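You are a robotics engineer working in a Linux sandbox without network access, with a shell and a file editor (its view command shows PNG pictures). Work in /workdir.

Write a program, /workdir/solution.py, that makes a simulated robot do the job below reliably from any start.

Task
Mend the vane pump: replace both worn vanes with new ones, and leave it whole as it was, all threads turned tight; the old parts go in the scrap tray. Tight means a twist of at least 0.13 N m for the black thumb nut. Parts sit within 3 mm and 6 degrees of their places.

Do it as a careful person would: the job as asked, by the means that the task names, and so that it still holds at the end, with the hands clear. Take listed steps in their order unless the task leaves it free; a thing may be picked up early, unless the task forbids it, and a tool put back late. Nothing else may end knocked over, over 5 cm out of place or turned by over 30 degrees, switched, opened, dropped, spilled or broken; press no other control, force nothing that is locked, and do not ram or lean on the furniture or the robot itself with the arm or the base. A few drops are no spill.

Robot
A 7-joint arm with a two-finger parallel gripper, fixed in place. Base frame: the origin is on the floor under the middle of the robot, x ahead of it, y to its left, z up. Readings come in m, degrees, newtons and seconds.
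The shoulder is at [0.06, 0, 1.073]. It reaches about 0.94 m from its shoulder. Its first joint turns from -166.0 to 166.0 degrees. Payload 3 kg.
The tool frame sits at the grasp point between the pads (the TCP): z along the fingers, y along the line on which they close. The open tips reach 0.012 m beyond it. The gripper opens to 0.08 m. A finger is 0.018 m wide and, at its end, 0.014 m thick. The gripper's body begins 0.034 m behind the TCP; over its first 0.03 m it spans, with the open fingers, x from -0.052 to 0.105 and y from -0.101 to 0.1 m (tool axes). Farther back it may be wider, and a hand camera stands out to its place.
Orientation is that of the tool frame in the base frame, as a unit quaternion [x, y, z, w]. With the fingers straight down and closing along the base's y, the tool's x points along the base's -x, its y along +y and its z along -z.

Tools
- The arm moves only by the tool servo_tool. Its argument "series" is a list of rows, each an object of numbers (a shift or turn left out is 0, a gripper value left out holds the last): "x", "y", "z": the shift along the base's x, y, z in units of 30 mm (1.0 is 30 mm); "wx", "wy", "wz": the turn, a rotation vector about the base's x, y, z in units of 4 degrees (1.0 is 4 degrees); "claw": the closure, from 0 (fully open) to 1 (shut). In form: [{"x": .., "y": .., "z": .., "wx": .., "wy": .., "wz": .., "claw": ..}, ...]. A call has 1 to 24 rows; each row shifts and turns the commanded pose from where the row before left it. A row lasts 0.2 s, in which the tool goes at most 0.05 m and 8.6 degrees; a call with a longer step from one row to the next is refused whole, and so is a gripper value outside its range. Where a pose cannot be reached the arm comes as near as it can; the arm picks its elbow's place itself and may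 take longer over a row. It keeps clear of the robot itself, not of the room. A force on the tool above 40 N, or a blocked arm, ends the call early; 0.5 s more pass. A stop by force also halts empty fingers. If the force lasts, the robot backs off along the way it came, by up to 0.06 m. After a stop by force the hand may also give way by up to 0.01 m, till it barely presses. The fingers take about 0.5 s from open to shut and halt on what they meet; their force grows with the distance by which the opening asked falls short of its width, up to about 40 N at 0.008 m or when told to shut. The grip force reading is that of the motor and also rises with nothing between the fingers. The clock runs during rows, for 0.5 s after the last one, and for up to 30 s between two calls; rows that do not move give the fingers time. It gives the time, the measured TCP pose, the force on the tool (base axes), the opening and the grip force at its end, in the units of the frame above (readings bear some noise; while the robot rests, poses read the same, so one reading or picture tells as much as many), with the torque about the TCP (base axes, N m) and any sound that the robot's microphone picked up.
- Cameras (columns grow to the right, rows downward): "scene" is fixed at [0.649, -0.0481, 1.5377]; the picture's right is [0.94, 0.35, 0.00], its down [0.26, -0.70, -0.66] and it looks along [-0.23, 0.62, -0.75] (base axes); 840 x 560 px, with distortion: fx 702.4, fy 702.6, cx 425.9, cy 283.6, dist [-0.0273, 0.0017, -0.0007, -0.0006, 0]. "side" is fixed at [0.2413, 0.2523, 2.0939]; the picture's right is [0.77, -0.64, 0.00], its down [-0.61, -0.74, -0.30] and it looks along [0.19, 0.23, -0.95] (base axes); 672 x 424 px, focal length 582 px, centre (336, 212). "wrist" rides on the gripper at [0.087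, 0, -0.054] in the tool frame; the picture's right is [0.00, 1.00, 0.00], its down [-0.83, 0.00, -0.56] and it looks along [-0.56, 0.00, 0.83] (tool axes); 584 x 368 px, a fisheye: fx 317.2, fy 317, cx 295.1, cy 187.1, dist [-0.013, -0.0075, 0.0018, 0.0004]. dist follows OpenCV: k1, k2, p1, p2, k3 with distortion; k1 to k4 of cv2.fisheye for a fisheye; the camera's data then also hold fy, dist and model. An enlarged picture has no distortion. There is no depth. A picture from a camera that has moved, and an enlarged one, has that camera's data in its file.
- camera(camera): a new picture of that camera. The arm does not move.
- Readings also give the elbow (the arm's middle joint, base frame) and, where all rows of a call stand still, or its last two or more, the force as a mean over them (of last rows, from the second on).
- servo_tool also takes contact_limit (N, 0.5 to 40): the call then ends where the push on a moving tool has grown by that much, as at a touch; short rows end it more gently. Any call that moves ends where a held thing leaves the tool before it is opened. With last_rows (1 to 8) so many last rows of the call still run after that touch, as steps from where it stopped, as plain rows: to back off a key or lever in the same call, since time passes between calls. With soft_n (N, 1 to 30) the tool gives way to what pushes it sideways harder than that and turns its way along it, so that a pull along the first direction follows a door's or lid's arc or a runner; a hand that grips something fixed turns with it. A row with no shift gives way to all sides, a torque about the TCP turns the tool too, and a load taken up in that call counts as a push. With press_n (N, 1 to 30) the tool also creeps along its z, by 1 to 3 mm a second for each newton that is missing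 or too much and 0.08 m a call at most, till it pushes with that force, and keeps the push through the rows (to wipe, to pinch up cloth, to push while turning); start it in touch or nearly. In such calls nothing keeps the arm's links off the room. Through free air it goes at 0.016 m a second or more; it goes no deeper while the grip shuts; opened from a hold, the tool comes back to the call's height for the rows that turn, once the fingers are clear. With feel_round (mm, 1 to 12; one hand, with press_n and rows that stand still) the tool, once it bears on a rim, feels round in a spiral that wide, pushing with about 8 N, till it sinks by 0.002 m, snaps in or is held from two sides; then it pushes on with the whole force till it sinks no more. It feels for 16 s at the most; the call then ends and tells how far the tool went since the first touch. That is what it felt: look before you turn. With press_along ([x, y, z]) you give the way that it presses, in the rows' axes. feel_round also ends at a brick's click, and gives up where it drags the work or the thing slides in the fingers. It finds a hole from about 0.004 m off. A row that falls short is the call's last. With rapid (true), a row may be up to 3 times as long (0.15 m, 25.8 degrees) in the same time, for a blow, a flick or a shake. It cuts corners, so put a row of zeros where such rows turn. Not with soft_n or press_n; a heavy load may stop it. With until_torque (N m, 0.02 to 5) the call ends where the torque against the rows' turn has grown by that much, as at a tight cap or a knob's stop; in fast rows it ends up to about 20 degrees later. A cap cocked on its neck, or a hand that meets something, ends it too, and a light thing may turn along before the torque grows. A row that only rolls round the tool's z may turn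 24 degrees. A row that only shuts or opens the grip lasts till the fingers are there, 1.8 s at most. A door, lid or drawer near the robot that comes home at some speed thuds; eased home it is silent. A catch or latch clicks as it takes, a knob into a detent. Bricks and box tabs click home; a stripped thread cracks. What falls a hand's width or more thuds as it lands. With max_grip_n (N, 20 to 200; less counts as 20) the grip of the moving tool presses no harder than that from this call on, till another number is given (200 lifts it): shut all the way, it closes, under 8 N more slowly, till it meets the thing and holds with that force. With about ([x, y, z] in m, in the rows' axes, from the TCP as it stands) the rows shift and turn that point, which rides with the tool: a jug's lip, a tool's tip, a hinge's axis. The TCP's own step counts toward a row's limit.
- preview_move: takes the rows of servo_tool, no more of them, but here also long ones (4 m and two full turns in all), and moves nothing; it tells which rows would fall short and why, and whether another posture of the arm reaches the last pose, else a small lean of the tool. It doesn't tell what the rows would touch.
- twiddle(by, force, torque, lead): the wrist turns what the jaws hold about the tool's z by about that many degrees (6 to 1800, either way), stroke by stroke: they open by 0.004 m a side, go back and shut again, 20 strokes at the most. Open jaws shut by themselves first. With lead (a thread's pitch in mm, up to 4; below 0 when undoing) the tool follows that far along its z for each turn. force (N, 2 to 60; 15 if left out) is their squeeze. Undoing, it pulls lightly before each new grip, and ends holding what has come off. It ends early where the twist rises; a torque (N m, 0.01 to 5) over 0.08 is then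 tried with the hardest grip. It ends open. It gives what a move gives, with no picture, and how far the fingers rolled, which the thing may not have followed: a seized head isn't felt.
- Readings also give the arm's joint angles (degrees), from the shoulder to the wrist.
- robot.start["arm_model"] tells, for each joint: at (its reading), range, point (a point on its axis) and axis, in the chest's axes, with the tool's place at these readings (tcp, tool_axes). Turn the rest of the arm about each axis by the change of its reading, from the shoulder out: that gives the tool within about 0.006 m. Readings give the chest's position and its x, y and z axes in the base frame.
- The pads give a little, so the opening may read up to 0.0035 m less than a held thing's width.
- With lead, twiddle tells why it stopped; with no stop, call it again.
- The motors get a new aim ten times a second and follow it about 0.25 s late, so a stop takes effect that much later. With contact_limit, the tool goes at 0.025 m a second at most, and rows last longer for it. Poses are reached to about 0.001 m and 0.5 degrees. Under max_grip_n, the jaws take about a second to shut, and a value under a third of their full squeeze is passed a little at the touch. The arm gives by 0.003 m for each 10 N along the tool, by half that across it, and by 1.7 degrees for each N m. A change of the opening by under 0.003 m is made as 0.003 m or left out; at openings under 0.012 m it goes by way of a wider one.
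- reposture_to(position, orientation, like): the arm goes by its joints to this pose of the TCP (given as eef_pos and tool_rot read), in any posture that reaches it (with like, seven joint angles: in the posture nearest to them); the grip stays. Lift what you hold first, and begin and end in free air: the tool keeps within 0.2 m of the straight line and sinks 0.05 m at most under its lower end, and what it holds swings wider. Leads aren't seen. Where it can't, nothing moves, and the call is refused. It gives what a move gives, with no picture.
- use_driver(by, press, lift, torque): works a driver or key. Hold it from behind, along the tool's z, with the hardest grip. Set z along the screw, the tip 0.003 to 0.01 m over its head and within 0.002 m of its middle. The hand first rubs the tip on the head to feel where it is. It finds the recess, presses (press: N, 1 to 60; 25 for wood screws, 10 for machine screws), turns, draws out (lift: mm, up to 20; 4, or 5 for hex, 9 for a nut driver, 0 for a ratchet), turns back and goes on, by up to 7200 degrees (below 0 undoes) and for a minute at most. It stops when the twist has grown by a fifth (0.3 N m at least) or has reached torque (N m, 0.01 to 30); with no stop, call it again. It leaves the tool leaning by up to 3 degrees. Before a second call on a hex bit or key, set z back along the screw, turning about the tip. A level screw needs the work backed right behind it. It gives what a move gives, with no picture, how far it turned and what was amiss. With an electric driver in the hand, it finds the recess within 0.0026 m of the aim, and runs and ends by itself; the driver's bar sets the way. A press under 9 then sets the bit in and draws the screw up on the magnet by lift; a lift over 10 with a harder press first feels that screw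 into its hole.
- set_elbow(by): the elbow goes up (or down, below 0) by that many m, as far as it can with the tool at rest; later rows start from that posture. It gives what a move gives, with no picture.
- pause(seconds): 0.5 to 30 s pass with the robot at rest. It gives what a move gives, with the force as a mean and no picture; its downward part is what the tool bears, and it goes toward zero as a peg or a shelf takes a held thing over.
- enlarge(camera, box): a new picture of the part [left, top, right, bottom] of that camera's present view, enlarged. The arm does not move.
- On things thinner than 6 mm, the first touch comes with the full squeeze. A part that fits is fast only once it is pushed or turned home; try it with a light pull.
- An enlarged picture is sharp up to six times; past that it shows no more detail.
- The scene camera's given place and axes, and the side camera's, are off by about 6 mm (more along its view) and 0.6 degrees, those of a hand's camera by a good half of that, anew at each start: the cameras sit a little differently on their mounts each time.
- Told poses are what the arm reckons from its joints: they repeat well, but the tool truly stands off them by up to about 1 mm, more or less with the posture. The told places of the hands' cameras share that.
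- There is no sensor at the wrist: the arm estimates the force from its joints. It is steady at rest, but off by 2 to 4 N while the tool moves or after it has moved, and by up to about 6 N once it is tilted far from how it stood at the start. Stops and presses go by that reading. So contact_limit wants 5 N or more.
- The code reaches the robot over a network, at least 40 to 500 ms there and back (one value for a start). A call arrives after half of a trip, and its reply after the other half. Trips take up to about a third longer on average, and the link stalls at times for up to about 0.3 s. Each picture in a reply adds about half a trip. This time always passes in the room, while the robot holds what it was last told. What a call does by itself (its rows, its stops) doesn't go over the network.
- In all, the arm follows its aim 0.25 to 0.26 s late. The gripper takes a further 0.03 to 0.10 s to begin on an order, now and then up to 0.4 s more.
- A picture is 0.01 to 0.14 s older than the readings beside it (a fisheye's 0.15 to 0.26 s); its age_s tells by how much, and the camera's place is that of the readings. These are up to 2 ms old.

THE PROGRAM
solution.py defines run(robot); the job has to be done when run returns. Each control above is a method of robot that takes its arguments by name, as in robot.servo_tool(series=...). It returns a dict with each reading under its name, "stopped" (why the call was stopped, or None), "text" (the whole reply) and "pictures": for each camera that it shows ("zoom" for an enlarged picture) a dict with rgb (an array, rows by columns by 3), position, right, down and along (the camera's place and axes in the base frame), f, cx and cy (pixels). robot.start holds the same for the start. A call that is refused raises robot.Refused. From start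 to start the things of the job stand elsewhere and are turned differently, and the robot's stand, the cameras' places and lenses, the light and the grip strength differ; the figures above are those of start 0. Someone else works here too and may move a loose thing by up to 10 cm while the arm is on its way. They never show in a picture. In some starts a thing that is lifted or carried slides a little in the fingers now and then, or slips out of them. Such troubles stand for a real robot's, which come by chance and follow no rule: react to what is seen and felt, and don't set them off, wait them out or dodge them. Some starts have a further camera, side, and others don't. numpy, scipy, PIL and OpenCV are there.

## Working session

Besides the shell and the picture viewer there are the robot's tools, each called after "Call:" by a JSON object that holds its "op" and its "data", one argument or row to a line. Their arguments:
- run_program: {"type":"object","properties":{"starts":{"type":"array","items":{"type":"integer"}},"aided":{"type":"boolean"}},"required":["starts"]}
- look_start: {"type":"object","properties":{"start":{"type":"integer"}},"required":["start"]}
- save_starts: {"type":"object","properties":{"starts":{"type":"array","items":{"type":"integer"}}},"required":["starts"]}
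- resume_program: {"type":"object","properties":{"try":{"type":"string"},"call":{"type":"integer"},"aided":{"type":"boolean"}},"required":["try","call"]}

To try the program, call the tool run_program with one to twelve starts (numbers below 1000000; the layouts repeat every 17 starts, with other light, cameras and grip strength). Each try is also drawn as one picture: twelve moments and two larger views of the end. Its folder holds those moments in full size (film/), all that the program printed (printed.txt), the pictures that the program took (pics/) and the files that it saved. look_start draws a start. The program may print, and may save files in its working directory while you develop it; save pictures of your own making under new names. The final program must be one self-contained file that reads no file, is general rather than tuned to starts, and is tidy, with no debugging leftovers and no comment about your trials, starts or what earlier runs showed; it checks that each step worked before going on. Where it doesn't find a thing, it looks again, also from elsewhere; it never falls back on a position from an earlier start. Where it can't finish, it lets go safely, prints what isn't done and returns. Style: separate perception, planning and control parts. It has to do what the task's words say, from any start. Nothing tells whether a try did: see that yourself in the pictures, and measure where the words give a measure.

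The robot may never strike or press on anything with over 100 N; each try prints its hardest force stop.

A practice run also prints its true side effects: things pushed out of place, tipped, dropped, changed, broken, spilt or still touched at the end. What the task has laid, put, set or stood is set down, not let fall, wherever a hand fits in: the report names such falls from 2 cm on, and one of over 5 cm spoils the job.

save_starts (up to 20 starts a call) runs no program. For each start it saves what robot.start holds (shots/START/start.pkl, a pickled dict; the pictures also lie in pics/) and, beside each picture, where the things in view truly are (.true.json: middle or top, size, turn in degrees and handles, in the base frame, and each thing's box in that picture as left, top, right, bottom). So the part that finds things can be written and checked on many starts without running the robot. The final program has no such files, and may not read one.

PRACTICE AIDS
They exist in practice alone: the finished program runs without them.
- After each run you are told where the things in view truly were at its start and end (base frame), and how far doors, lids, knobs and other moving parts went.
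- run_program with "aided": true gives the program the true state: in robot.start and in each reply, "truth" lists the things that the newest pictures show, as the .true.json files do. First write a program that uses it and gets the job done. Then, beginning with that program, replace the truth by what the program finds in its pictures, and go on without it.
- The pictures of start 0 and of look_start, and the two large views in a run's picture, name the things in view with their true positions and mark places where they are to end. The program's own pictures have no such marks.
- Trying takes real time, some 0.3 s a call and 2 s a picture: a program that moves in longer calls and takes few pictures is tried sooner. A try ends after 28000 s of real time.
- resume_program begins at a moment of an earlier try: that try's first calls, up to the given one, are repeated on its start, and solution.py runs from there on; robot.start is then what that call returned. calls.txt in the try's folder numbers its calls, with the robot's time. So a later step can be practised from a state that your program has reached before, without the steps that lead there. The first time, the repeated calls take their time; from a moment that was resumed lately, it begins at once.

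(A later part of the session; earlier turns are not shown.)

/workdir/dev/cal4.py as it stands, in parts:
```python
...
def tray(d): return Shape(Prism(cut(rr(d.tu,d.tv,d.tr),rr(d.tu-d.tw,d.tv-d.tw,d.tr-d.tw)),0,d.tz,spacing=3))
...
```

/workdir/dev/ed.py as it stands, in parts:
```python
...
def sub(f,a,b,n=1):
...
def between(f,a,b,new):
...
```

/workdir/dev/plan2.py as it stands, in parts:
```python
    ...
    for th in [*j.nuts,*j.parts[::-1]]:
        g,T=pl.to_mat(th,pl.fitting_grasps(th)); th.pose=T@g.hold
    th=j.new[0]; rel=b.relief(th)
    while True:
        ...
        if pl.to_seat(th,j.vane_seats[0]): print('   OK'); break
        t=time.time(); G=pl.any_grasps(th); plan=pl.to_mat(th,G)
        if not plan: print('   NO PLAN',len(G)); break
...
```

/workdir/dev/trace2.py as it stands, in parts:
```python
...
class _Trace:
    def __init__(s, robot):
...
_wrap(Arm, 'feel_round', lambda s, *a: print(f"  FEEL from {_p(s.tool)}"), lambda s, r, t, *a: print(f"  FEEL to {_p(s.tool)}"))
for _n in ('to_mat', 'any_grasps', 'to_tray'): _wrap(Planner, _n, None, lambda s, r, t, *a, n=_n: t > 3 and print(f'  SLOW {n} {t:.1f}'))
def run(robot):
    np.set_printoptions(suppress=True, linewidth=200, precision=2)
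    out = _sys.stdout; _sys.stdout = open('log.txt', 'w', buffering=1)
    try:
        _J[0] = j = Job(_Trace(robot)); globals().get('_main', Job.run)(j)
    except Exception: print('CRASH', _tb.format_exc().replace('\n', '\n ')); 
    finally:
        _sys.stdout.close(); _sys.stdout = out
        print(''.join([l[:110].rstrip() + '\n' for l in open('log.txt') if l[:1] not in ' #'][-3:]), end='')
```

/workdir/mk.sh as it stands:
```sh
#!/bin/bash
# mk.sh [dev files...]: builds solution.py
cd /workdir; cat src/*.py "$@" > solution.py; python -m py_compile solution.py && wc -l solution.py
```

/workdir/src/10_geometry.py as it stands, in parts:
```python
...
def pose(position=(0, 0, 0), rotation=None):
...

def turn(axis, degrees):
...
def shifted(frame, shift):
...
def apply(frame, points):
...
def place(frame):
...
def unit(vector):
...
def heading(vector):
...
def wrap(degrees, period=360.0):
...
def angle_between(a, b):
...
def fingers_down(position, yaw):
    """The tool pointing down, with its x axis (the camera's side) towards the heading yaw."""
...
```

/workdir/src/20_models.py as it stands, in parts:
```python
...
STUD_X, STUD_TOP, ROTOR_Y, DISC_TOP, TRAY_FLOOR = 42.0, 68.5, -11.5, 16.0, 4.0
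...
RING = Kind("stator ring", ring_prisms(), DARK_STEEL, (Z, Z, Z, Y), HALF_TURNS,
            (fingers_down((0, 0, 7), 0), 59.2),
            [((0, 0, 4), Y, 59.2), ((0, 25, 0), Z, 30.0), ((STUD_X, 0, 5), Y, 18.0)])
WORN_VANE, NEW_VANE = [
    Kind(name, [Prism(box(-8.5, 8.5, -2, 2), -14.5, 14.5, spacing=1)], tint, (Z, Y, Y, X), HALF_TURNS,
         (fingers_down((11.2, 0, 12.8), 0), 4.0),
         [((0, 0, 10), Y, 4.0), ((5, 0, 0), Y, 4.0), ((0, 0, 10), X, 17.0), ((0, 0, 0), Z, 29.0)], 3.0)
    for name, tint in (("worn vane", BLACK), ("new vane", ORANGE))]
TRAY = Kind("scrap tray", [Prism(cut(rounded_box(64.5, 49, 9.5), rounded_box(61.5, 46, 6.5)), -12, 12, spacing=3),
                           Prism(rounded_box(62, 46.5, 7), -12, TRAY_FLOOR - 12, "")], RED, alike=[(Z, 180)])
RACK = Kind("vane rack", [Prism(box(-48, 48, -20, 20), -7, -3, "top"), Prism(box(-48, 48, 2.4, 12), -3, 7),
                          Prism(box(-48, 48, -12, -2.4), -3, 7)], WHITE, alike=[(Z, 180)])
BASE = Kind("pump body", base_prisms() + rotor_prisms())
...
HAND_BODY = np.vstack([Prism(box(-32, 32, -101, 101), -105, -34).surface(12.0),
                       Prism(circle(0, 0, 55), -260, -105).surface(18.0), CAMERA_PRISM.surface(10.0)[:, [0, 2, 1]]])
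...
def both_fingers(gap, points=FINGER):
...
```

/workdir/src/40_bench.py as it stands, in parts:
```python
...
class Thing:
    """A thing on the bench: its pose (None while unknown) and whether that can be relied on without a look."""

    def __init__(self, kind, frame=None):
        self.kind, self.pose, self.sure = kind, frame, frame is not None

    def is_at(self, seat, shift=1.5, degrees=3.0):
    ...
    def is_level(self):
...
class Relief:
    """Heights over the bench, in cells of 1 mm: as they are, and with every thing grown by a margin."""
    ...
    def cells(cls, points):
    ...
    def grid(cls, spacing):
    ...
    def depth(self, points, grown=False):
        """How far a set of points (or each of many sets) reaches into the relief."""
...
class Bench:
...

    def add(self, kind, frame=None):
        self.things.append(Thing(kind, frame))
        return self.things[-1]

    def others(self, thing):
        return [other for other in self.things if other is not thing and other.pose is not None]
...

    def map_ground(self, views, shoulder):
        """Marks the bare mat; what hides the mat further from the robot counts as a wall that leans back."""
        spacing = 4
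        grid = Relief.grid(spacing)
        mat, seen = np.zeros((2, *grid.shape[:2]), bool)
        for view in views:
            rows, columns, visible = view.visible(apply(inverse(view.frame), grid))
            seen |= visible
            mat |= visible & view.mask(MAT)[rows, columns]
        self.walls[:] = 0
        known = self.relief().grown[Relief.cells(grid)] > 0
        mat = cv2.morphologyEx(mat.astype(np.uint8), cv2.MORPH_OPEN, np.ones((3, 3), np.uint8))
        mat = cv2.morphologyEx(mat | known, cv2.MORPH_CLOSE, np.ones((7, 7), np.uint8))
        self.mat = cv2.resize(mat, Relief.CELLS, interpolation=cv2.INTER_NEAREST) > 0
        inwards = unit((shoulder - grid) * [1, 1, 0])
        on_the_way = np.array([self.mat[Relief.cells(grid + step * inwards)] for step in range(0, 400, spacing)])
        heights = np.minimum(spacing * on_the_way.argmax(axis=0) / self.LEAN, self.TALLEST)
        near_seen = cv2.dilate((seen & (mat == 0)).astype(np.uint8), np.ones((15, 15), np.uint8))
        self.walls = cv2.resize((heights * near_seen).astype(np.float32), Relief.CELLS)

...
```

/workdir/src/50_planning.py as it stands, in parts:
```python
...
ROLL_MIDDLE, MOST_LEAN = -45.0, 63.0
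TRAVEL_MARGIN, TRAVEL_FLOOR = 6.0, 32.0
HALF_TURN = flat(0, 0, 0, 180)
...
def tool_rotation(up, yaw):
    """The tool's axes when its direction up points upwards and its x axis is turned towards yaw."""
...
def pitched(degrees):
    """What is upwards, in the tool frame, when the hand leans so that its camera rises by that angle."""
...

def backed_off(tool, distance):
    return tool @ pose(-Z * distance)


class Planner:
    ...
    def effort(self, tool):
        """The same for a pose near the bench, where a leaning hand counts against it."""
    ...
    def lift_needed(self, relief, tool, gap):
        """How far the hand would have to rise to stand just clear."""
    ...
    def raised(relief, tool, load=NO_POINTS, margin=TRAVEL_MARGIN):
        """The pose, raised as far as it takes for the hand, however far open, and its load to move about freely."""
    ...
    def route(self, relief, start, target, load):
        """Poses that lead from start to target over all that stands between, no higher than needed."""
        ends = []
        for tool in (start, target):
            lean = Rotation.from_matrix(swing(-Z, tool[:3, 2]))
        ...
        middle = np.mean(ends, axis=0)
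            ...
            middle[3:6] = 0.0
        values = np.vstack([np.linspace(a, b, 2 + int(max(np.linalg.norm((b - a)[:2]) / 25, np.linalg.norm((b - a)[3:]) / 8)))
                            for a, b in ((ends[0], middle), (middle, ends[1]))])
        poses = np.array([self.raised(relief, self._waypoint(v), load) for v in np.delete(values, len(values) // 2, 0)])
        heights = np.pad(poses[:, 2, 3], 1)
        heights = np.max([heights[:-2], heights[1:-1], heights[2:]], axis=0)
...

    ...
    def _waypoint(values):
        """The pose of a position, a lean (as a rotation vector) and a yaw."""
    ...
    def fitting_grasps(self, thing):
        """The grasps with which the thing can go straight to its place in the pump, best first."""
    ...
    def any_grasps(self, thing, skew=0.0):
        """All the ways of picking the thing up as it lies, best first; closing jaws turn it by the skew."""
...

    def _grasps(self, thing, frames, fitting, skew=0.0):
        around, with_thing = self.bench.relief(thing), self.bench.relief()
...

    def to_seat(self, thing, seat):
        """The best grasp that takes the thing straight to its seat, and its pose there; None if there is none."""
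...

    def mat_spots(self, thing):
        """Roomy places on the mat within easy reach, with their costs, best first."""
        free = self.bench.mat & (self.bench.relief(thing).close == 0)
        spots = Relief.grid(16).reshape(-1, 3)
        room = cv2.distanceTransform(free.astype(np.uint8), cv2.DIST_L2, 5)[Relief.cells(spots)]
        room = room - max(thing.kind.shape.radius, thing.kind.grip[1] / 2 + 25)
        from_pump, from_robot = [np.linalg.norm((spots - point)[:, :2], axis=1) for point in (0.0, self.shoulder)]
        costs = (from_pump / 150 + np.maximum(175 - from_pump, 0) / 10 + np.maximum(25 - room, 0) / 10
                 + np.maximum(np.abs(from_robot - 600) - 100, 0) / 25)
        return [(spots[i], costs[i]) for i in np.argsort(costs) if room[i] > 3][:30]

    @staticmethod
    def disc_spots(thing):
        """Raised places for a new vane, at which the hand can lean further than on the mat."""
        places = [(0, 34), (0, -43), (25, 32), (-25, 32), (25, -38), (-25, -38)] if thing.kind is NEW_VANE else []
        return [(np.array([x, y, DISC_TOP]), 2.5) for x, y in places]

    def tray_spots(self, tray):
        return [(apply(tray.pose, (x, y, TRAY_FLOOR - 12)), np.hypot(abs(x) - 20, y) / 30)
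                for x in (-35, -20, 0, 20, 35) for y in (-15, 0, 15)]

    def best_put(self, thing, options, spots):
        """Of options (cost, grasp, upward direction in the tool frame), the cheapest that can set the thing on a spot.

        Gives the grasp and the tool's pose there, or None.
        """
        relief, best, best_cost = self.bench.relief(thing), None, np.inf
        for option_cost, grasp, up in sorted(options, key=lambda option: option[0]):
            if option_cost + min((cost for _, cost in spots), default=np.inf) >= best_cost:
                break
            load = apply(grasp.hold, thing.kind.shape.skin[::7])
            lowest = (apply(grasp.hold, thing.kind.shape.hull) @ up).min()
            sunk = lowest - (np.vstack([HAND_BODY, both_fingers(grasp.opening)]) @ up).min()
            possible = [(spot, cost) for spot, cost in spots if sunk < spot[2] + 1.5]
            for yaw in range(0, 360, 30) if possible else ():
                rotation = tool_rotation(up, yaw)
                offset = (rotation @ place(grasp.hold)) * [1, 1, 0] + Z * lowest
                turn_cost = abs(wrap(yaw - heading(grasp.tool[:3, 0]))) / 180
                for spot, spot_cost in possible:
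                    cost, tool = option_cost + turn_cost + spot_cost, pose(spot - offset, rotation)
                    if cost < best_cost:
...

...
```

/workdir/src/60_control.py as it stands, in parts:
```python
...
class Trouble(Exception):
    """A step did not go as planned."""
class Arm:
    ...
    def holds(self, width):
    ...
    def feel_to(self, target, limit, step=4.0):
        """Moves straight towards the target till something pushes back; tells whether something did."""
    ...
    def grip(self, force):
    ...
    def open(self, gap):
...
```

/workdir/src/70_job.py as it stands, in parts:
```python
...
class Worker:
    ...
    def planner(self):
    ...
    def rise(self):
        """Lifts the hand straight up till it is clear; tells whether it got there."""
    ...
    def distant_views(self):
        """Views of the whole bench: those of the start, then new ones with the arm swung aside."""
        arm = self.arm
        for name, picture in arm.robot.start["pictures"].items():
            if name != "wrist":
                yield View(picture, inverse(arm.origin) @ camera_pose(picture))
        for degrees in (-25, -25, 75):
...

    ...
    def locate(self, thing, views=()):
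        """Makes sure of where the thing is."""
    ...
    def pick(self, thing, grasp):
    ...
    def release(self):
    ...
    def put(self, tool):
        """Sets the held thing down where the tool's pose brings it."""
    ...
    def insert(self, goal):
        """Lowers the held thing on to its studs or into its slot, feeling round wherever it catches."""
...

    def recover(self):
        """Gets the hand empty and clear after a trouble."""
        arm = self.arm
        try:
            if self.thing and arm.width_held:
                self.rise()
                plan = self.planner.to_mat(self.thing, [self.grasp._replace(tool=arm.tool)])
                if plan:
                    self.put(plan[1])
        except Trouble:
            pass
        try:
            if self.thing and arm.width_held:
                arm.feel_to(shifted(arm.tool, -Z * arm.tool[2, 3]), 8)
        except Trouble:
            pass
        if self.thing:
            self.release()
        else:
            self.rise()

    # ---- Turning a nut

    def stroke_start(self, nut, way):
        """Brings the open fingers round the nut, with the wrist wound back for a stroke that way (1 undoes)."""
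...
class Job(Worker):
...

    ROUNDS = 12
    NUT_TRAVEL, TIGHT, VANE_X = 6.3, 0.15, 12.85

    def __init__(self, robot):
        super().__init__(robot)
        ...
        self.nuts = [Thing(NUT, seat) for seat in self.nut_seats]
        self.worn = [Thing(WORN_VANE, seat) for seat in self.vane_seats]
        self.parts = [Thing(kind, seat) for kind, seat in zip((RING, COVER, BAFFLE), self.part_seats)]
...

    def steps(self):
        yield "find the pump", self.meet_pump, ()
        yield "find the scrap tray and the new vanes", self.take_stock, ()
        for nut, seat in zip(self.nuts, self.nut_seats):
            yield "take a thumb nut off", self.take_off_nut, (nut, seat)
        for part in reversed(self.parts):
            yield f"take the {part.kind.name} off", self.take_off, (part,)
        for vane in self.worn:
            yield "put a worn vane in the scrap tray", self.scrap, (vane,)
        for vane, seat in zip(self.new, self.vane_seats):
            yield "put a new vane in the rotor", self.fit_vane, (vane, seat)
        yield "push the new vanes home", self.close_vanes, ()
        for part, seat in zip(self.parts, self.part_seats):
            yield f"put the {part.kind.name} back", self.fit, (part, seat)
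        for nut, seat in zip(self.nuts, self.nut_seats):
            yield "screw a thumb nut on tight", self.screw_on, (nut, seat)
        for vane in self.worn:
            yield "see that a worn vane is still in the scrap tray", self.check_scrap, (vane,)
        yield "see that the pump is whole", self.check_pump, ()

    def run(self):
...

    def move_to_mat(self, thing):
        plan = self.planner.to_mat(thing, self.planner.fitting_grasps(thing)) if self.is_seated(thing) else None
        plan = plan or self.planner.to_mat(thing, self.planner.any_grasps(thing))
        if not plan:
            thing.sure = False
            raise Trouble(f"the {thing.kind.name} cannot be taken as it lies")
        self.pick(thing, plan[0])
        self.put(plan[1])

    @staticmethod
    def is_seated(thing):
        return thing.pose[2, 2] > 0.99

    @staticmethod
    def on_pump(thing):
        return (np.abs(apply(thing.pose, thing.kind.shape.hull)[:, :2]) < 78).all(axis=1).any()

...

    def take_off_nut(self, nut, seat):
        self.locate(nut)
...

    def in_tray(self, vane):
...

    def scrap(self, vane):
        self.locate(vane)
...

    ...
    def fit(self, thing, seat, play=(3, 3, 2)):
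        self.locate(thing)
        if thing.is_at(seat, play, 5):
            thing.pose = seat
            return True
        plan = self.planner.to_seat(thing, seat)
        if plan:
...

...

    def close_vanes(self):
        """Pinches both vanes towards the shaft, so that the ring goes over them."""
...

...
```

```bash
cd /workdir && python - <<'EOF'
exec(open('dev/ed.py').read())
between('P','    def mat_spots',None,'''    def mat_spots(self, thing):
        """Roomy places on the mat within easy reach and off the ways that the vanes take, with their costs."""
        free = self.bench.mat & (self.bench.relief(thing).close == 0)
        spots = Relief.grid(16).reshape(-1, 3)
        room, to_edge = [cv2.distanceTransform(area.astype(np.uint8), cv2.DIST_L2, 5)[Relief.cells(spots)]
                         for area in (free, self.bench.mat)]
        room = room - max(thing.kind.shape.radius, thing.kind.grip[1] / 2 + 25)
        ways = np.vstack([np.linspace(np.zeros(3), place(other.pose), 20) for other in self.bench.others(thing)
                          if other.kind in (BASE, TRAY, RACK)])
        from_pump, from_robot, from_ways, from_here = [
            np.linalg.norm((spots[:, None] - points)[..., :2], axis=2).min(axis=1)
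            for points in (0.0, self.shoulder, ways, place(thing.pose))]
        costs = (from_pump / 150 + short(from_pump, 175) / 10 + short(room, 25) / 10 + short(from_here, 80) / 20
                 + short(from_ways, 110) / 50 + short(to_edge, 140 if thing.kind.round else 80) / 50
                 + short(100, np.abs(from_robot - 600)) / 25)
        return [(spots[i], costs[i]) for i in np.argsort(costs) if room[i] > 3][:40]

    @staticmethod
    def disc_spots(thing):
        """Raised places for a new vane, at which the hand can lean further than on the mat."""
        places = [(0, 34), (0, -43), (25, 32), (-25, 32), (25, -38), (-25, -38)] if thing.kind is NEW_VANE else []
        return [(np.array([x, y, DISC_TOP]), 1.8) for x, y in places]

    @staticmethod
    def tray_spots(tray):
        return [(apply(tray.pose, (x, y, TRAY_FLOOR - 12)), np.hypot(abs(x) - 20, y) / 30)
                for x in (-35, -20, 0, 20, 35) for y in (-15, 0, 15)]

    def best_put(self, thing, options, spots, turned=0.0):
        """Of options (cost, grasp, upward direction in the tool frame), the cheapest that sets the thing on a spot.

        Gives the grasp and the tool's pose there, or None. On the way, the hand had best turn by so many degrees.
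        """
        relief, best, best_cost = self.bench.relief(thing), None, np.inf
        for option_cost, grasp, up in sorted(options, key=lambda option: option[0]):
            if option_cost + min((cost for _, cost in spots), default=np.inf) >= best_cost:
                break
            load = apply(grasp.hold, thing.kind.shape.skin[::7])
            lowest = (apply(grasp.hold, thing.kind.shape.hull) @ up).min()
            sunk = lowest - (np.vstack([HAND_BODY, both_fingers(grasp.opening)]) @ up).min()
            possible = [(spot, cost) for spot, cost in spots if sunk < spot[2] + 1.5]
            for yaw in range(0, 360, 30) if possible and angle_between(up, -Z) < MOST_LEAN else ():
                rotation = tool_rotation(up, yaw)
                offset = (rotation @ place(grasp.hold)) * [1, 1, 0] + Z * lowest
                turn_cost = abs(abs(wrap(yaw - heading(grasp.tool[:3, 0]))) - turned) / 120
                for spot, spot_cost in possible:
                    cost, tool = option_cost + turn_cost + spot_cost, pose(spot - offset, rotation)
                    if cost < best_cost:
                        cost += self.effort(tool)
                    if cost < best_cost and relief.depth(apply(tool, load), grown=True) < 1.0:
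                        lift = max(0.0, self.lift_needed(relief, tool, grasp.opening))
                        if lift < 2.5 and cost + lift / 2 < best_cost:
                            best, best_cost = (grasp, tool), cost + lift / 2
        return best

    def to_upright(self, thing, grasps):
        """A grasp and a pose that leave the thing upright on the mat or, if it lies on its back, half way there."""
        options = []
        for grasp in grasps:
            top = max((grasp.hold[:3, :3] @ alike[:3, 2] for alike in thing.kind.alike), key=lambda v: -v[2])
            tilt = angle_between(top, grasp.tool[2, :3])
            most = min(angle_between(top, -Z), max(thing.kind.steady, tilt - 70 if tilt > 120 else 0))
            options += [(grasp.cost + left / 12, grasp, turn(unit(np.cross(top, -Z)), left) @ top)
                        for left in np.arange(0.0, most + 0.01, 3.0)]
        return self.best_put(thing, options, self.mat_spots(thing) + self.disc_spots(thing))

    def to_elsewhere(self, thing, grasps):
        """A grasp and a pose that leave the thing at another place on the mat, and turned."""
        options = [(grasp.cost, grasp, grasp.tool[2, :3] if thing.is_level() else -Z) for grasp in grasps]
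        return self.best_put(thing, options, self.mat_spots(thing), 60.0)

    def to_mat(self, thing):
        """The best way of moving the thing to a free place, or None."""
        for grasps in self.grasp_choices(thing):
            plan = self.to_upright(thing, grasps)
            if not plan and not all(grasp.fitting for grasp in grasps):
                plan = self.to_elsewhere(thing, grasps)
            if plan:
                return plan
        return None

    def to_tray(self, thing, tray):
        """The best way of moving the thing into the tray, or None."""
        for grasps in self.grasp_choices(thing):
            narrow = [grasp._replace(opening=min(grasp.opening, grasp.width + 10)) for grasp in grasps]
            options = [(grasp.cost + abs(pitch) / 15, grasp, pitched(pitch))
                       for grasp in narrow for pitch in (0, -12, 12, -24, 24, 36)]
            plan = self.best_put(thing, options, self.tray_spots(tray))
            if plan:
                return plan
        return None
''')
sub('P','''    def _grasps(self''','''    def grasp_choices(self, thing):
        """Lists of grasps, ever less neat."""
        if abs(thing.pose[2, 2]) > 0.99:
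            yield self.fitting_grasps(thing)
        yield self.any_grasps(thing)
        for skew in (15.0, 30.0):
            yield self.any_grasps(thing, skew) + self.any_grasps(thing, -skew)

    def _grasps(self''')
sub('P','''def backed_off(''','''def short(have, want):
    return np.maximum(want - have, 0.0)


def backed_off(''')
sub('P','''        values = np.vstack([np.linspace(a, b, 2 + int(max(np.linalg.norm((b - a)[:2]) / 25, np.linalg.norm((b - a)[3:]) / 8)))
                            for a, b in ((ends[0], middle), (middle, ends[1]))])
        poses = np.array([self.raised(relief, self._waypoint(v), load) for v in np.delete(values, len(values) // 2, 0)])
''','''        values = [ends[0]]
        for end in (middle, ends[1]):
            change = end - values[-1]
            count = 2 + int(max(np.linalg.norm(change[:2]) / 25, np.linalg.norm(change[3:]) / 8))
            values += list(np.linspace(values[-1], end, count)[1:])
        poses = np.array([self.raised(relief, self._waypoint(v), load) for v in values])
''')
sub('P','TRAVEL_MARGIN, TRAVEL_FLOOR = 6.0, 32.0','TRAVEL_MARGIN, TRAVEL_FLOOR = 9.0, 32.0')

between('J','    def recover','    # ---- Turning a nut','''    def recover(self):
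        """Gets the hand empty and clear after a trouble, setting down what it still holds."""
        arm = self.arm
        for attempt in range(6):
            try:
                if not self.thing:
                    self.rise()
                elif not arm.width_held:
                    self.release()
                elif attempt < 4:
                    self.rise()
                    self.thing.pose, grasps = arm.tool @ self.grasp.hold, [self.grasp._replace(tool=arm.tool)]
                    plan = self.planner.to_upright(self.thing, grasps) or self.planner.to_elsewhere(self.thing, grasps)
                    if not plan:
                        continue
                    self.put(plan[1])
                else:
                    arm.feel_to(shifted(arm.tool, -Z * arm.tool[2, 3]), 8)
                    self.release()
                return
            except (Trouble, arm.robot.Refused) as trouble:
                print(f"Trouble while letting go: {trouble}.")

''')
between('J','    def steps(','    def run(','''    def steps(self):
        yield "find the pump", self.meet_pump, ()
        yield "find the scrap tray and the new vanes", self.take_stock, ()
        for nut, seat in zip(self.nuts, self.nut_seats):
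            yield "take a thumb nut off", self.take_off_nut, (nut, seat)
        for part in reversed(self.parts):
            yield f"take the {part.kind.name} off", self.take_off, (part,)
        for vane, seat in zip(self.worn, self.vane_seats):
            yield "put a worn vane in the scrap tray", self.scrap, (vane, seat)
        for vane, seat in zip(self.new, self.vane_seats):
            yield "put a new vane in the rotor", self.fit_vane, (vane, seat)
        for part, seat in zip(self.parts, self.part_seats):
            yield f"put the {part.kind.name} back", self.fit_ring if part.kind is RING else self.fit, (part, seat)
        for nut, seat in zip(self.nuts, self.nut_seats):
            yield "screw a thumb nut on tight", self.screw_on, (nut, seat)
        for vane, seat in zip(self.worn, self.vane_seats):
            yield "see that a worn vane is still in the scrap tray", self.check_scrap, (vane, seat)
        yield "see that the pump is whole", self.check_pump, ()

''')
between('J','    def move_to_mat','    def take_off_nut','''    def move_to_mat(self, thing):
        plan = self.planner.to_mat(thing)
        if not plan:
            thing.sure = False
            raise Trouble(f"the {thing.kind.name} cannot be taken as it lies")
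        self.pick(thing, plan[0])
        self.put(plan[1])

    def take_off(self, thing):
        self.locate(thing)
        if self.bench.is_on_another(thing):
            self.move_to_mat(thing)
        thing.sure = False
        return True

''')
between('J','    def scrap(','    def close_vanes','''    def scrap(self, vane, seat):
        self.locate(vane)
        if vane.is_at(seat):
            vane.pose = seat
        self.tray.sure = False
        self.locate(self.tray)
        if self.in_tray(vane):
            return True
        plan = self.planner.to_tray(vane, self.tray)
        if plan:
            self.pick(vane, plan[0])
            self.put(plan[1])
        else:
            self.move_to_mat(vane)
        return False

    def check_scrap(self, vane, seat):
        vane.sure = False
        return self.scrap(vane, seat)

    def fit(self, thing, seat, play=PLAY):
        self.locate(thing)
        if thing.is_at(seat, play, 5):
            return True
        plan = self.planner.to_seat(thing, seat)
        if plan:
            self.pick(thing, plan[0])
            self.insert(plan[1])
        else:
            self.move_to_mat(thing)
        return False

    def fit_vane(self, vane, seat):
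        return self.fit(vane, shifted(seat, 1.3 * np.sign(seat[0, 3]) * X), (7, 2, 2.5))

    def fit_ring(self, ring, seat):
        """The ring only goes over vanes that stand in the rotor and are pushed home."""
        if not self.bench.is_on_another(ring):
            if not all(self.fit_vane(*pair) for pair in zip(self.new, self.vane_seats)) or not self.close_vanes():
                return False
        return self.fit(ring, seat)

''')
sub('J','''        arm = self.arm
        tool = min((fingers_down((0, ROTOR_Y - 4.5''','''        arm = self.arm
        for vane in self.new:
            vane.sure = False
        tool = min((fingers_down((0, ROTOR_Y - 4.5''')
sub('J','NUT_TRAVEL, TIGHT, VANE_X = 6.3, 0.15, 12.85\n','NUT_TRAVEL, TIGHT, VANE_X = 6.3, 0.15, 12.85\n    PLAY = (3, 3, 2)\n')
sub('J','self.worn = [Thing(WORN_VANE, seat) for seat in self.vane_seats]','self.worn = [Thing(WORN_VANE, seat, sure=False) for seat in self.vane_seats]')
sub('B','''    def __init__(self, kind, frame=None):
        self.kind, self.pose, self.sure = kind, frame, frame is not None''','''    def __init__(self, kind, frame=None, sure=True):
        self.kind, self.pose, self.sure = kind, frame, sure and frame is not None''')
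sub('B','''    def add(self, kind, frame=None):
        self.things.append(Thing(kind, frame))
        return self.things[-1]

''','')
sub('B','''    def map_ground(''','''    def is_on_another(self, thing):
        """Whether the thing stands on or over something else than the mat."""
        return self.relief(thing).close[Relief.cells(apply(thing.pose, thing.kind.shape.skin))].max() > 0

    def map_ground(''')
sub('J','''        if thing.is_at(seat, play, 5):
            return True
''','''        if thing.is_at(seat, play, 5):
            thing.pose = seat
            return True
''')
sub('T',"for _n in ('to_mat', 'any_grasps', 'to_tray')","for _n in ('to_mat', 'to_tray')")
sub('dev/plan2.py',"g,T=pl.to_mat(th,pl.fitting_grasps(th))","g,T=pl.to_mat(th)")
sub('dev/plan2.py',"G=pl.any_grasps(th); plan=pl.to_mat(th,G)","G=pl.any_grasps(th); plan=pl.to_mat(th)")
sub('dev/plan2.py',"    th=j.new[0]; rel","    print([place(t.pose)[:2].round().tolist() for t in [*j.nuts,*j.parts[::-1]]])\n    th=j.new[0]; rel")
EOF
python dev/plan2.py 0 14 | cut -c1-150; ./mk.sh dev/trace2.py
```

```text
[[200.0, -56.0], [280.0, -56.0], [-360.0, 8.0], [-360.0, -104.0], [376.0, -40.0]]
start 14 flat [292.  17.   2.] 173
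   [292, 17, 14] h=-97 lean=6 w=29.0 o=49.0 back=0.0 c=1.6 -> [328, -120, 14] h=-150 lean=6 left 90  cpu 0.9 best lean w17 28
   [334, -130, 16] h=-60 lean=32 w=17.0 o=37.0 back=0.0 c=2.9 -> [-37, -45, 42] h=30 lean=58 left 0  cpu 1.7 best lean w17 52
   OK
[[152.0, -88.0], [232.0, -72.0], [-88.0, -152.0], [88.0, -152.0], [328.0, -56.0]]
start 13 flat [274. -75.   2.] 173
   [264, -73, 13] h=8 lean=0 w=17.0 o=40.75 back=0.0 c=1.7 -> [195, -127, 13] h=-60 lean=0 left 90  cpu 1.6 best lean w17 None
   [206, -146, 16] h=-60 lean=32 w=17.0 o=37.0 back=0.0 c=3.4 -> [-37, -45, 42] h=30 lean=58 left 0  cpu 1.6 best lean w17 48
   OK
[[200.0, -56.0], [280.0, -56.0], [-360.0, 8.0], [-360.0, -104.0], [376.0, -40.0]]
start 14 flat [276.   7.   2.] 18
   [276, 7, 14] h=-72 lean=6 w=29.0 o=49.0 back=0.0 c=1.6 -> [328, -120, 14] h=-120 lean=6 left 90  cpu 0.9 best lean w17 44
   [338, -126, 16] h=-30 lean=32 w=17.0 o=37.0 back=0.0 c=2.7 -> [-37, -45, 42] h=30 lean=58 left 0  cpu 1.3 best lean w17 52
   OK
[[-168.0, -72.0], [-248.0, -56.0], [-296.0, -136.0], [232.0, -40.0], [376.0, -40.0]]
start 8 flat [314.  30.   2.] 144
   [321, 24, 14] h=-36 lean=12 w=17.0 o=22.0 back=0.0 c=2.8 -> [-168, -145, 14] h=-90 lean=12 left 90  cpu 0.9 best lean w17 28
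   [-168, -136, 14] h=-0 lean=6 w=29.0 o=49.0 back=0.0 c=1.7 -> [-312, -40, 14] h=60 lean=6 left 90  cpu 0.8 best lean w17 32
   [-312, -40, 14] h=-120 lean=6 w=29.0 o=49.0 back=0.0 c=1.6 -> [-168, -136, 14] h=-60 lean=6 left 90  cpu 0.8 best lean w17 32
   [-158, -130, 16] h=30 lean=28 w=17.0 o=37.0 back=0.0 c=2.6 -> [-37, -45, 42] h=30 lean=62 left 0  cpu 1.2 best lean w17 48
[[200.0, -56.0], [280.0, -56.0], [-360.0, 8.0], [-360.0, -104.0], [376.0, -40.0]]
start 14 flat [124. -58.   2.] 170
   [135, -60, 14] h=170 lean=8 w=17.0 o=37.0 back=0.0 c=2.3 -> [333, -111, 14] h=-120 lean=8 left 90  cpu 0.9 best lean w17 32
   [328, -120, 13] h=-30 lean=2 w=29.0 o=49.0 back=0.0 c=1.9 -> [-264, 40, 13] h=-90 lean=2 left 90  cpu 0.8 best lean w17 28
   [-276, 40, 16] h=0 lean=40 w=17.0 o=37.0 back=0.0 c=3.0 -> [36, -45, 43] h=-30 lean=47 left 3  cpu 0.8 best lean w17 44
   OK
[[200.0, -56.0], [280.0, -56.0], [-360.0, 8.0], [-360.0, -104.0], [376.0, -40.0]]
start 14 flat [99. -2.  2.] -130
   [106, 6, 15] h=-130 lean=20 w=17.0 o=27.0 back=0.0 c=2.7 -> [339, -120, 15] h=180 lean=20 left 90  cpu 0.9 best lean w17 28
   [328, -120, 14] h=-90 lean=6 w=29.0 o=49.0 back=0.0 c=1.7 -> [-264, 40, 14] h=-30 lean=6 left 90  cpu 0.9 best lean w17 32
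   [-264, 40, 14] h=-30 lean=6 w=29.0 o=49.0 back=0.0 c=1.6 -> [328, -120, 14] h=-90 lean=6 left 90  cpu 0.8 best lean w17 32
   [328, -120, 14] h=-90 lean=6 w=29.0 o=49.0 back=0.0 c=1.7 -> [-264, 40, 14] h=-30 lean=6 left 90  cpu 0.9 best lean w17 32
[[152.0, -88.0], [232.0, -72.0], [-104.0, -152.0], [-312.0, -56.0], [328.0, -40.0]]
start 1 edge [114.  11.   8.] -64
   [119, 1, 24] h=-64 lean=26 w=4.0 o=24.0 back=0.0 c=2.7 -> [139, -145, 27] h=-30 lean=61 left 3  cpu 1.0 best lean w17 None
   OK
[[168.0, -72.0], [248.0, -56.0], [-152.0, -120.0], [344.0, -40.0], [-360.0, -120.0]]
start 12 flat [108. -17.   2.] -130
   [108, -17, 13] h=-40 lean=2 w=29.0 o=39.0 back=0.0 c=1.9 -> [-264, -152, 13] h=30 lean=2 left 90  cpu 0.9 best lean w17 44
   [-264, -152, 13] h=30 lean=2 w=29.0 o=49.0 back=0.0 c=1.5 -> [184, -8, 13] h=-30 lean=2 left 90  cpu 0.8 best lean w17 24
   [184, -8, 13] h=-30 lean=2 w=29.0 o=49.0 back=0.0 c=1.5 -> [-248, -152, 13] h=-90 lean=2 left 90  cpu 0.8 best lean w17 40
   [-248, -152, 13] h=90 lean=2 w=29.0 o=49.0 back=0.0 c=1.5 -> [184, -8, 13] h=30 lean=2 left 90  cpu 0.8 best lean w17 36
[[152.0, -88.0], [-152.0, -88.0], [-88.0, -152.0], [248.0, -56.0], [-232.0, -136.0]]
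start 4 edge [108. -56.   8.] -18
   [119, -59, 25] h=-18 lean=30 w=4.0 o=24.0 back=0.0 c=1.9 -> [72, -152, 27] h=-0 lean=57 left 3  cpu 1.5 best lean w17 None
   OK
[[168.0, -72.0], [248.0, -56.0], [296.0, -136.0], [360.0, -40.0], [-392.0, 8.0]]
start 15 flat [215. -48.   2.] -111
   [215, -48, 14] h=-21 lean=6 w=29.0 o=49.0 back=0.0 c=1.6 -> [168, -136, 14] h=-90 lean=6 left 90  cpu 0.8 best lean w17 None
   [156, -136, 15] h=-0 lean=52 w=17.0 o=37.0 back=0.0 c=3.9 -> [36, -44, 44] h=-30 lean=35 left 3  cpu 1.6 best lean w17 52
   OK
[[-152.0, -88.0], [152.0, -88.0], [-88.0, -152.0], [248.0, -56.0], [-248.0, -88.0]]
start 0 flat [305.  -0.   2.] 63
   [305, 0, 13] h=-27 lean=2 w=29.0 o=49.0 back=0.0 c=1.5 -> [88, -152, 13] h=-90 lean=2 left 90  cpu 0.7 best lean w17 20
   [100, -152, 16] h=0 lean=32 w=17.0 o=37.0 back=0.0 c=2.7 -> [154, -152, 26] h=0 lean=58 left 0  cpu 1.1 best lean w17 52
   OK
[[152.0, -88.0], [232.0, -72.0], [-136.0, -136.0], [88.0, -152.0], [312.0, -120.0]]
start 7 flat [242.  -0.   2.] 101
   [242, 0, 13] h=11 lean=2 w=29.0 o=49.0 back=0.0 c=1.5 -> [200, -136, 13] h=-60 lean=2 left 90  cpu 0.7 best lean w17 32
   [200, -136, 14] h=-60 lean=6 w=29.0 o=49.0 back=0.0 c=1.6 -> [-40, -168, 14] h=-120 lean=6 left 90  cpu 0.8 best lean w17 32
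   [-30, -174, 16] h=-30 lean=28 w=17.0 o=37.0 back=0.0 c=3.0 -> [-36, -44, 43] h=30 lean=59 left 3  cpu 1.2 best lean w17 44
   OK
[[152.0, -88.0], [-152.0, -88.0], [-88.0, -152.0], [248.0, -56.0], [-232.0, -136.0]]
start 3 edge [133.  38.   8.] 76
   [133, 38, 16] h=-104 lean=2 w=4.0 o=24.0 back=0.0 c=1.3 -> [88, -152, 16] h=-60 lean=2 left 90  cpu 0.9 best lean w17 None
   [82, -141, 23] h=-60 lean=50 w=4.0 o=24.0 back=0.0 c=2.4 -> [212, -143, 27] h=-30 lean=40 left 0  cpu 1.2 best lean w17 None
   OK
[[168.0, -72.0], [248.0, -56.0], [296.0, -136.0], [360.0, -40.0], [-392.0, 8.0]]
start 15 edge [306. -56.   8.] 170
   [318, -58, 24] h=-10 lean=38 w=4.0 o=24.0 back=0.0 c=2.0 -> [155, -128, 26] h=-30 lean=52 left 0  cpu 1.5 best lean w17 None
   OK
1765 solution.py
```

```bash
cd /workdir && python - <<'EOF'
exec(open('dev/ed.py').read())
between('P','        from_pump, from_robot, from_ways','    @staticmethod\n    def disc_spots','''        from_pump, from_robot, from_ways = [np.linalg.norm((spots[:, None] - points)[..., :2], axis=2).min(axis=1)
                                            for points in (0.0, self.shoulder, ways)]
        costs = (from_pump / 150 + short(from_pump, 170) / 10 + short(room, 15) / 10 + short(from_ways, 100) / 80
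                 + short(to_edge, 130 if thing.kind.round else 70) / 50 + short(110, np.abs(from_robot - 600)) / 25)
        chosen = []
        for i in np.argsort(np.where(room > 3, costs, np.inf))[:min(np.sum(room > 3), 400)]:
            if all(np.linalg.norm(spots[i] - spot) > 30 for spot, _ in chosen):
                chosen.append((spots[i], costs[i]))
        return chosen[:30]

''')
sub('P','spots = Relief.grid(16).reshape(-1, 3)','spots = Relief.grid(10).reshape(-1, 3)')
sub('P','def best_put(self, thing, options, spots, turned=0.0):','def best_put(self, thing, options, spots, yaws=range(0, 360, 30)):')
sub('P',"or None. On the way, the hand had best turn by so many degrees.","or None.")
sub('P','for yaw in range(0, 360, 30) if possible','for yaw in yaws if possible')
sub('P','turn_cost = abs(abs(wrap(yaw - heading(grasp.tool[:3, 0]))) - turned) / 120','turn_cost = abs(wrap(yaw - heading(grasp.tool[:3, 0]))) / 180')
between('P','    def to_elsewhere','    def to_mat','''    def to_elsewhere(self, thing, grasps):
        """A grasp and a pose that move the thing as it lies, if possible to where it can be stood up."""
        options = [(grasp.cost, grasp, grasp.tool[2, :3] if thing.is_level() else -Z) for grasp in grasps[:12]]
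        spots, before = self.mat_spots(thing), thing.pose
        for spot, yaw in product(self.disc_spots(thing)[:2] + spots[:12:3], (0, 90, 45, 135)):
            plan = self.best_put(thing, options, [spot], (yaw, yaw + 180))
            if plan:
                thing.pose = plan[1] @ plan[0].hold
                hopeful = self.to_upright(thing, self.any_grasps(thing))
                thing.pose = before
                if hopeful:
                    return plan
        return self.best_put(thing, options, spots)

''')
sub('P','places = [(0, 34), (0, -43),','places = [(0, -42), (0, 34),')
EOF
python dev/plan2.py 0 22 | cut -c1-150; ./mk.sh dev/trace2.py
```

```text
[[165.0, -55.0], [235.0, -45.0], [315.0, -35.0], [-335.0, 25.0], [-345.0, -105.0]]
start 14 flat [292.  17.   2.] 173
   [292, 17, 14] h=-97 lean=6 w=29.0 o=49.0 back=0.0 c=1.6 -> [265, -95, 14] h=180 lean=6 left 90  cpu 2.9 best lean w17 24
   [265, -83, 16] h=90 lean=32 w=17.0 o=37.0 back=0.0 c=3.7 -> [277, -102, 26] h=150 lean=58 left 0  cpu 1.2 best lean w17 32
   OK
[[155.0, -75.0], [215.0, -55.0], [-115.0, -135.0], [105.0, -145.0], [225.0, -135.0]]
start 13 flat [274. -75.   2.] 173
   [286, -76, 16] h=-7 lean=32 w=17.0 o=37.0 back=0.0 c=2.7 -> [-9, -175, 26] h=-0 lean=58 left 0  cpu 1.3 best lean w17 52
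   OK
[[165.0, -55.0], [235.0, -45.0], [315.0, -35.0], [-335.0, 25.0], [-345.0, -105.0]]
start 14 flat [276.   7.   2.] 18
   [276, 7, 13] h=-72 lean=2 w=29.0 o=49.0 back=0.0 c=1.6 -> [265, -95, 13] h=0 lean=2 left 90  cpu 2.9 best lean w17 32
   [265, -83, 16] h=90 lean=32 w=17.0 o=37.0 back=0.0 c=3.7 -> [277, -102, 26] h=150 lean=58 left 0  cpu 1.2 best lean w17 32
   OK
[[-155.0, -75.0], [-215.0, -55.0], [165.0, -45.0], [-205.0, -145.0], [-295.0, -75.0]]
start 8 flat [314.  30.   2.] 144
   [323, 23, 16] h=-36 lean=32 w=17.0 o=27.0 back=0.0 c=3.0 -> [-39, -38, 42] h=-0 lean=58 left 0  cpu 1.4 best lean w17 52
   OK
[[165.0, -55.0], [235.0, -45.0], [315.0, -35.0], [-335.0, 25.0], [-345.0, -105.0]]
start 14 flat [124. -58.   2.] 170
   [115, -57, 14] h=-10 lean=12 w=17.0 o=37.0 back=0.0 c=2.3 -> [256, -95, 14] h=0 lean=12 left 90  cpu 2.5 best lean w17 32
   [277, -95, 16] h=-0 lean=32 w=17.0 o=37.0 back=0.0 c=2.7 -> [-37, -45, 42] h=30 lean=58 left 0  cpu 1.3 best lean w17 40
   OK
[[165.0, -55.0], [235.0, -45.0], [315.0, -35.0], [-335.0, 25.0], [-345.0, -105.0]]
start 14 flat [99. -2.  2.] -130
   [106, 6, 15] h=-130 lean=20 w=17.0 o=27.0 back=0.0 c=2.7 -> [276, -95, 15] h=180 lean=20 left 90  cpu 2.4 best lean w17 28
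   [277, -95, 16] h=-0 lean=32 w=17.0 o=37.0 back=0.0 c=2.7 -> [-37, -45, 42] h=30 lean=58 left 0  cpu 1.3 best lean w17 40
   OK
[[155.0, -75.0], [215.0, -55.0], [-115.0, -135.0], [95.0, -145.0], [-235.0, -155.0]]
start 1 edge [114.  11.   8.] -64
   [119, 1, 22] h=-64 lean=26 w=4.0 o=24.0 back=0.0 c=2.7 -> [198, -125, 27] h=180 lean=61 left 3  cpu 1.0 best lean w17 None
   OK
[[-145.0, -95.0], [155.0, -75.0], [-215.0, -135.0], [235.0, -55.0], [-85.0, -155.0]]
start 12 flat [108. -17.   2.] -130
   [108, -17, 13] h=-40 lean=2 w=29.0 o=39.0 back=0.0 c=1.9 -> [205, 15, 13] h=45 lean=2 left 90  cpu 5.1 best lean w17 44
   [213, 7, 16] h=-45 lean=28 w=17.0 o=37.0 back=0.0 c=2.9 -> [301, -94, 27] h=-120 lean=59 left 3  cpu 1.1 best lean w17 36
   OK
[[155.0, -75.0], [-145.0, -95.0], [-75.0, -155.0], [105.0, -145.0], [235.0, -55.0]]
start 4 edge [108. -56.   8.] -18
   [109, -56, 30] h=-18 lean=26 w=4.0 o=24.0 back=0.0 c=3.7 -> [-46, -38, 33] h=-0 lean=61 left 3  cpu 1.1 best lean w17 None
   OK
[[155.0, -75.0], [215.0, -55.0], [215.0, -135.0], [295.0, -35.0], [-365.0, 25.0]]
start 15 flat [141.  73.   2.] 90
   [141, 63, 14] h=-90 lean=4 w=17.0 o=37.0 back=0.0 c=1.9 -> [115, -135, 14] h=-90 lean=4 left 90  cpu 2.4 best lean w17 20
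   [115, -114, 16] h=90 lean=28 w=17.0 o=37.0 back=0.0 c=3.4 -> [37, -45, 42] h=150 lean=62 left 0  cpu 1.0 best lean w17 32
   OK
[[-155.0, -75.0], [155.0, -75.0], [-105.0, -145.0], [105.0, -145.0], [235.0, -55.0]]
start 0 flat [198.  79.   2.] -108
   [195, 70, 13] h=-93 lean=4 w=17.0 o=40.75 back=0.0 c=1.9 -> [-205, -65, 13] h=-0 lean=4 left 90  cpu 2.1 best lean w17 None
   [-204, -65, 16] h=-0 lean=28 w=17.0 o=37.0 back=0.0 c=2.6 -> [-206, -121, 27] h=30 lean=59 left 3  cpu 1.0 best lean w17 32
   OK
[[-155.0, -75.0], [155.0, -75.0], [-105.0, -145.0], [105.0, -145.0], [235.0, -55.0]]
start 0 flat [242.  -0.   2.] 101
   [241, 9, 13] h=-79 lean=0 w=17.0 o=37.0 back=0.0 c=1.7 -> [-225, -65, 13] h=0 lean=0 left 90  cpu 2.0 best lean w17 20
   [-204, -65, 16] h=-0 lean=28 w=17.0 o=37.0 back=0.0 c=2.6 -> [-206, -121, 27] h=30 lean=59 left 3  cpu 1.0 best lean w17 32
   OK
[[155.0, -75.0], [-145.0, -95.0], [-75.0, -155.0], [105.0, -145.0], [235.0, -55.0]]
start 3 edge [133.  38.   8.] 76
   [133, 37, 13] h=-104 lean=2 w=4.0 o=24.0 back=0.0 c=1.3 -> [-205, -85, 13] h=0 lean=2 left 90  cpu 2.7 best lean w17 None
   [-194, -85, 21] h=-0 lean=30 w=4.0 o=24.0 back=0.0 c=1.8 -> [-188, -145, 26] h=0 lean=60 left 0  cpu 1.4 best lean w17 None
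   OK
[[155.0, -75.0], [215.0, -55.0], [215.0, -135.0], [295.0, -35.0], [-365.0, 25.0]]
start 15 flat [142.  69.   2.] -75
   [144, 59, 13] h=-75 lean=4 w=17.0 o=37.0 back=0.0 c=1.8 -> [115, -135, 13] h=-90 lean=4 left 90  cpu 2.5 best lean w17 36
   [115, -114, 16] h=90 lean=28 w=17.0 o=37.0 back=0.0 c=3.4 -> [37, -45, 42] h=150 lean=62 left 0  cpu 1.0 best lean w17 32
   OK
[[-185.0, -55.0], [165.0, -55.0], [-265.0, -45.0], [245.0, -45.0], [-255.0, -145.0]]
start 9 edge [197. -75.   8.] 79
   [199, -64, 19] h=-101 lean=46 w=4.0 o=9.0 back=0.0 c=2.9 -> [303, -110, 28] h=-30 lean=41 left 3  cpu 2.2 best lean w17 None
   OK
[[-145.0, -95.0], [155.0, -75.0], [-215.0, -135.0], [235.0, -55.0], [-85.0, -155.0]]
start 12 flat [243.   2.   2.] -116
   [247, 11, 13] h=64 lean=0 w=17.0 o=37.0 back=0.0 c=1.8 -> [185, -5, 13] h=0 lean=0 left 90  cpu 2.4 best lean w17 40
   [186, -5, 16] h=-0 lean=28 w=17.0 o=37.0 back=0.0 c=2.6 -> [-326, -161, 27] h=30 lean=59 left 3  cpu 1.2 best lean w17 40
   OK
[[-155.0, -75.0], [155.0, -75.0], [-105.0, -145.0], [105.0, -145.0], [235.0, -55.0]]
start 0 flat [138.  75.   2.] 112
   [142, 63, 16] h=127 lean=48 w=17.0 o=40.75 back=0.0 c=4.7 -> [-188, -103, 28] h=60 lean=39 left 3  cpu 1.5 best lean w17 None
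   OK
[[-145.0, -95.0], [155.0, -75.0], [-215.0, -135.0], [235.0, -55.0], [-85.0, -155.0]]
start 12 flat [92. 14.  2.] 109
   [93, 14, 15] h=169 lean=22 w=29.0 o=56.5 back=0.0 c=2.4 -> [175, -4, 15] h=-90 lean=22 left 90  cpu 4.0 best lean w17 None
   [186, -5, 16] h=-0 lean=28 w=17.0 o=37.0 back=0.0 c=2.6 -> [-326, -161, 27] h=30 lean=59 left 3  cpu 1.2 best lean w17 40
   OK
[[155.0, -75.0], [215.0, -55.0], [-125.0, -125.0], [105.0, -145.0], [225.0, -135.0]]
start 2 edge [179. -34.   8.] -31
   [177, -33, 22] h=-31 lean=54 w=4.0 o=24.0 back=0.0 c=3.1 -> [-33, -172, 18] h=-30 lean=33 left 3  cpu 1.8 best lean w17 None
   OK
[[155.0, -75.0], [215.0, -55.0], [-115.0, -135.0], [105.0, -145.0], [225.0, -135.0]]
start 13 flat [200.  73.   2.] 43
   [202, 72, 17] h=133 lean=38 w=29.0 o=39.0 back=0.0 c=4.4 -> [5, -173, 17] h=-90 lean=38 left 90  cpu 2.3 best lean w17 None
   [-7, -175, 15] h=-0 lean=48 w=17.0 o=37.0 back=0.0 c=3.4 -> [188, -15, 27] h=0 lean=39 left 3  cpu 1.2 best lean w17 52
   OK
[[155.0, -75.0], [215.0, -55.0], [-115.0, -135.0], [105.0, -145.0], [225.0, -135.0]]
start 13 flat [190.  56.   2.] -38
   [199, 49, 16] h=142 lean=36 w=17.0 o=37.0 back=0.0 c=2.9 -> [17, -175, 16] h=180 lean=36 left 90  cpu 1.9 best lean w17 44
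   [-7, -175, 15] h=-0 lean=48 w=17.0 o=37.0 back=0.0 c=3.4 -> [188, -15, 27] h=0 lean=39 left 3  cpu 1.2 best lean w17 52
   OK
[[-185.0, -55.0], [165.0, -55.0], [-265.0, -45.0], [245.0, -45.0], [-255.0, -145.0]]
start 9 edge [291. -73.   8.] 116
   [286, -62, 23] h=-64 lean=46 w=4.0 o=24.0 back=0.0 c=2.3 -> [307, -112, 28] h=-30 lean=41 left 3  cpu 2.8 best lean w17 None
   OK
1776 solution.py
```

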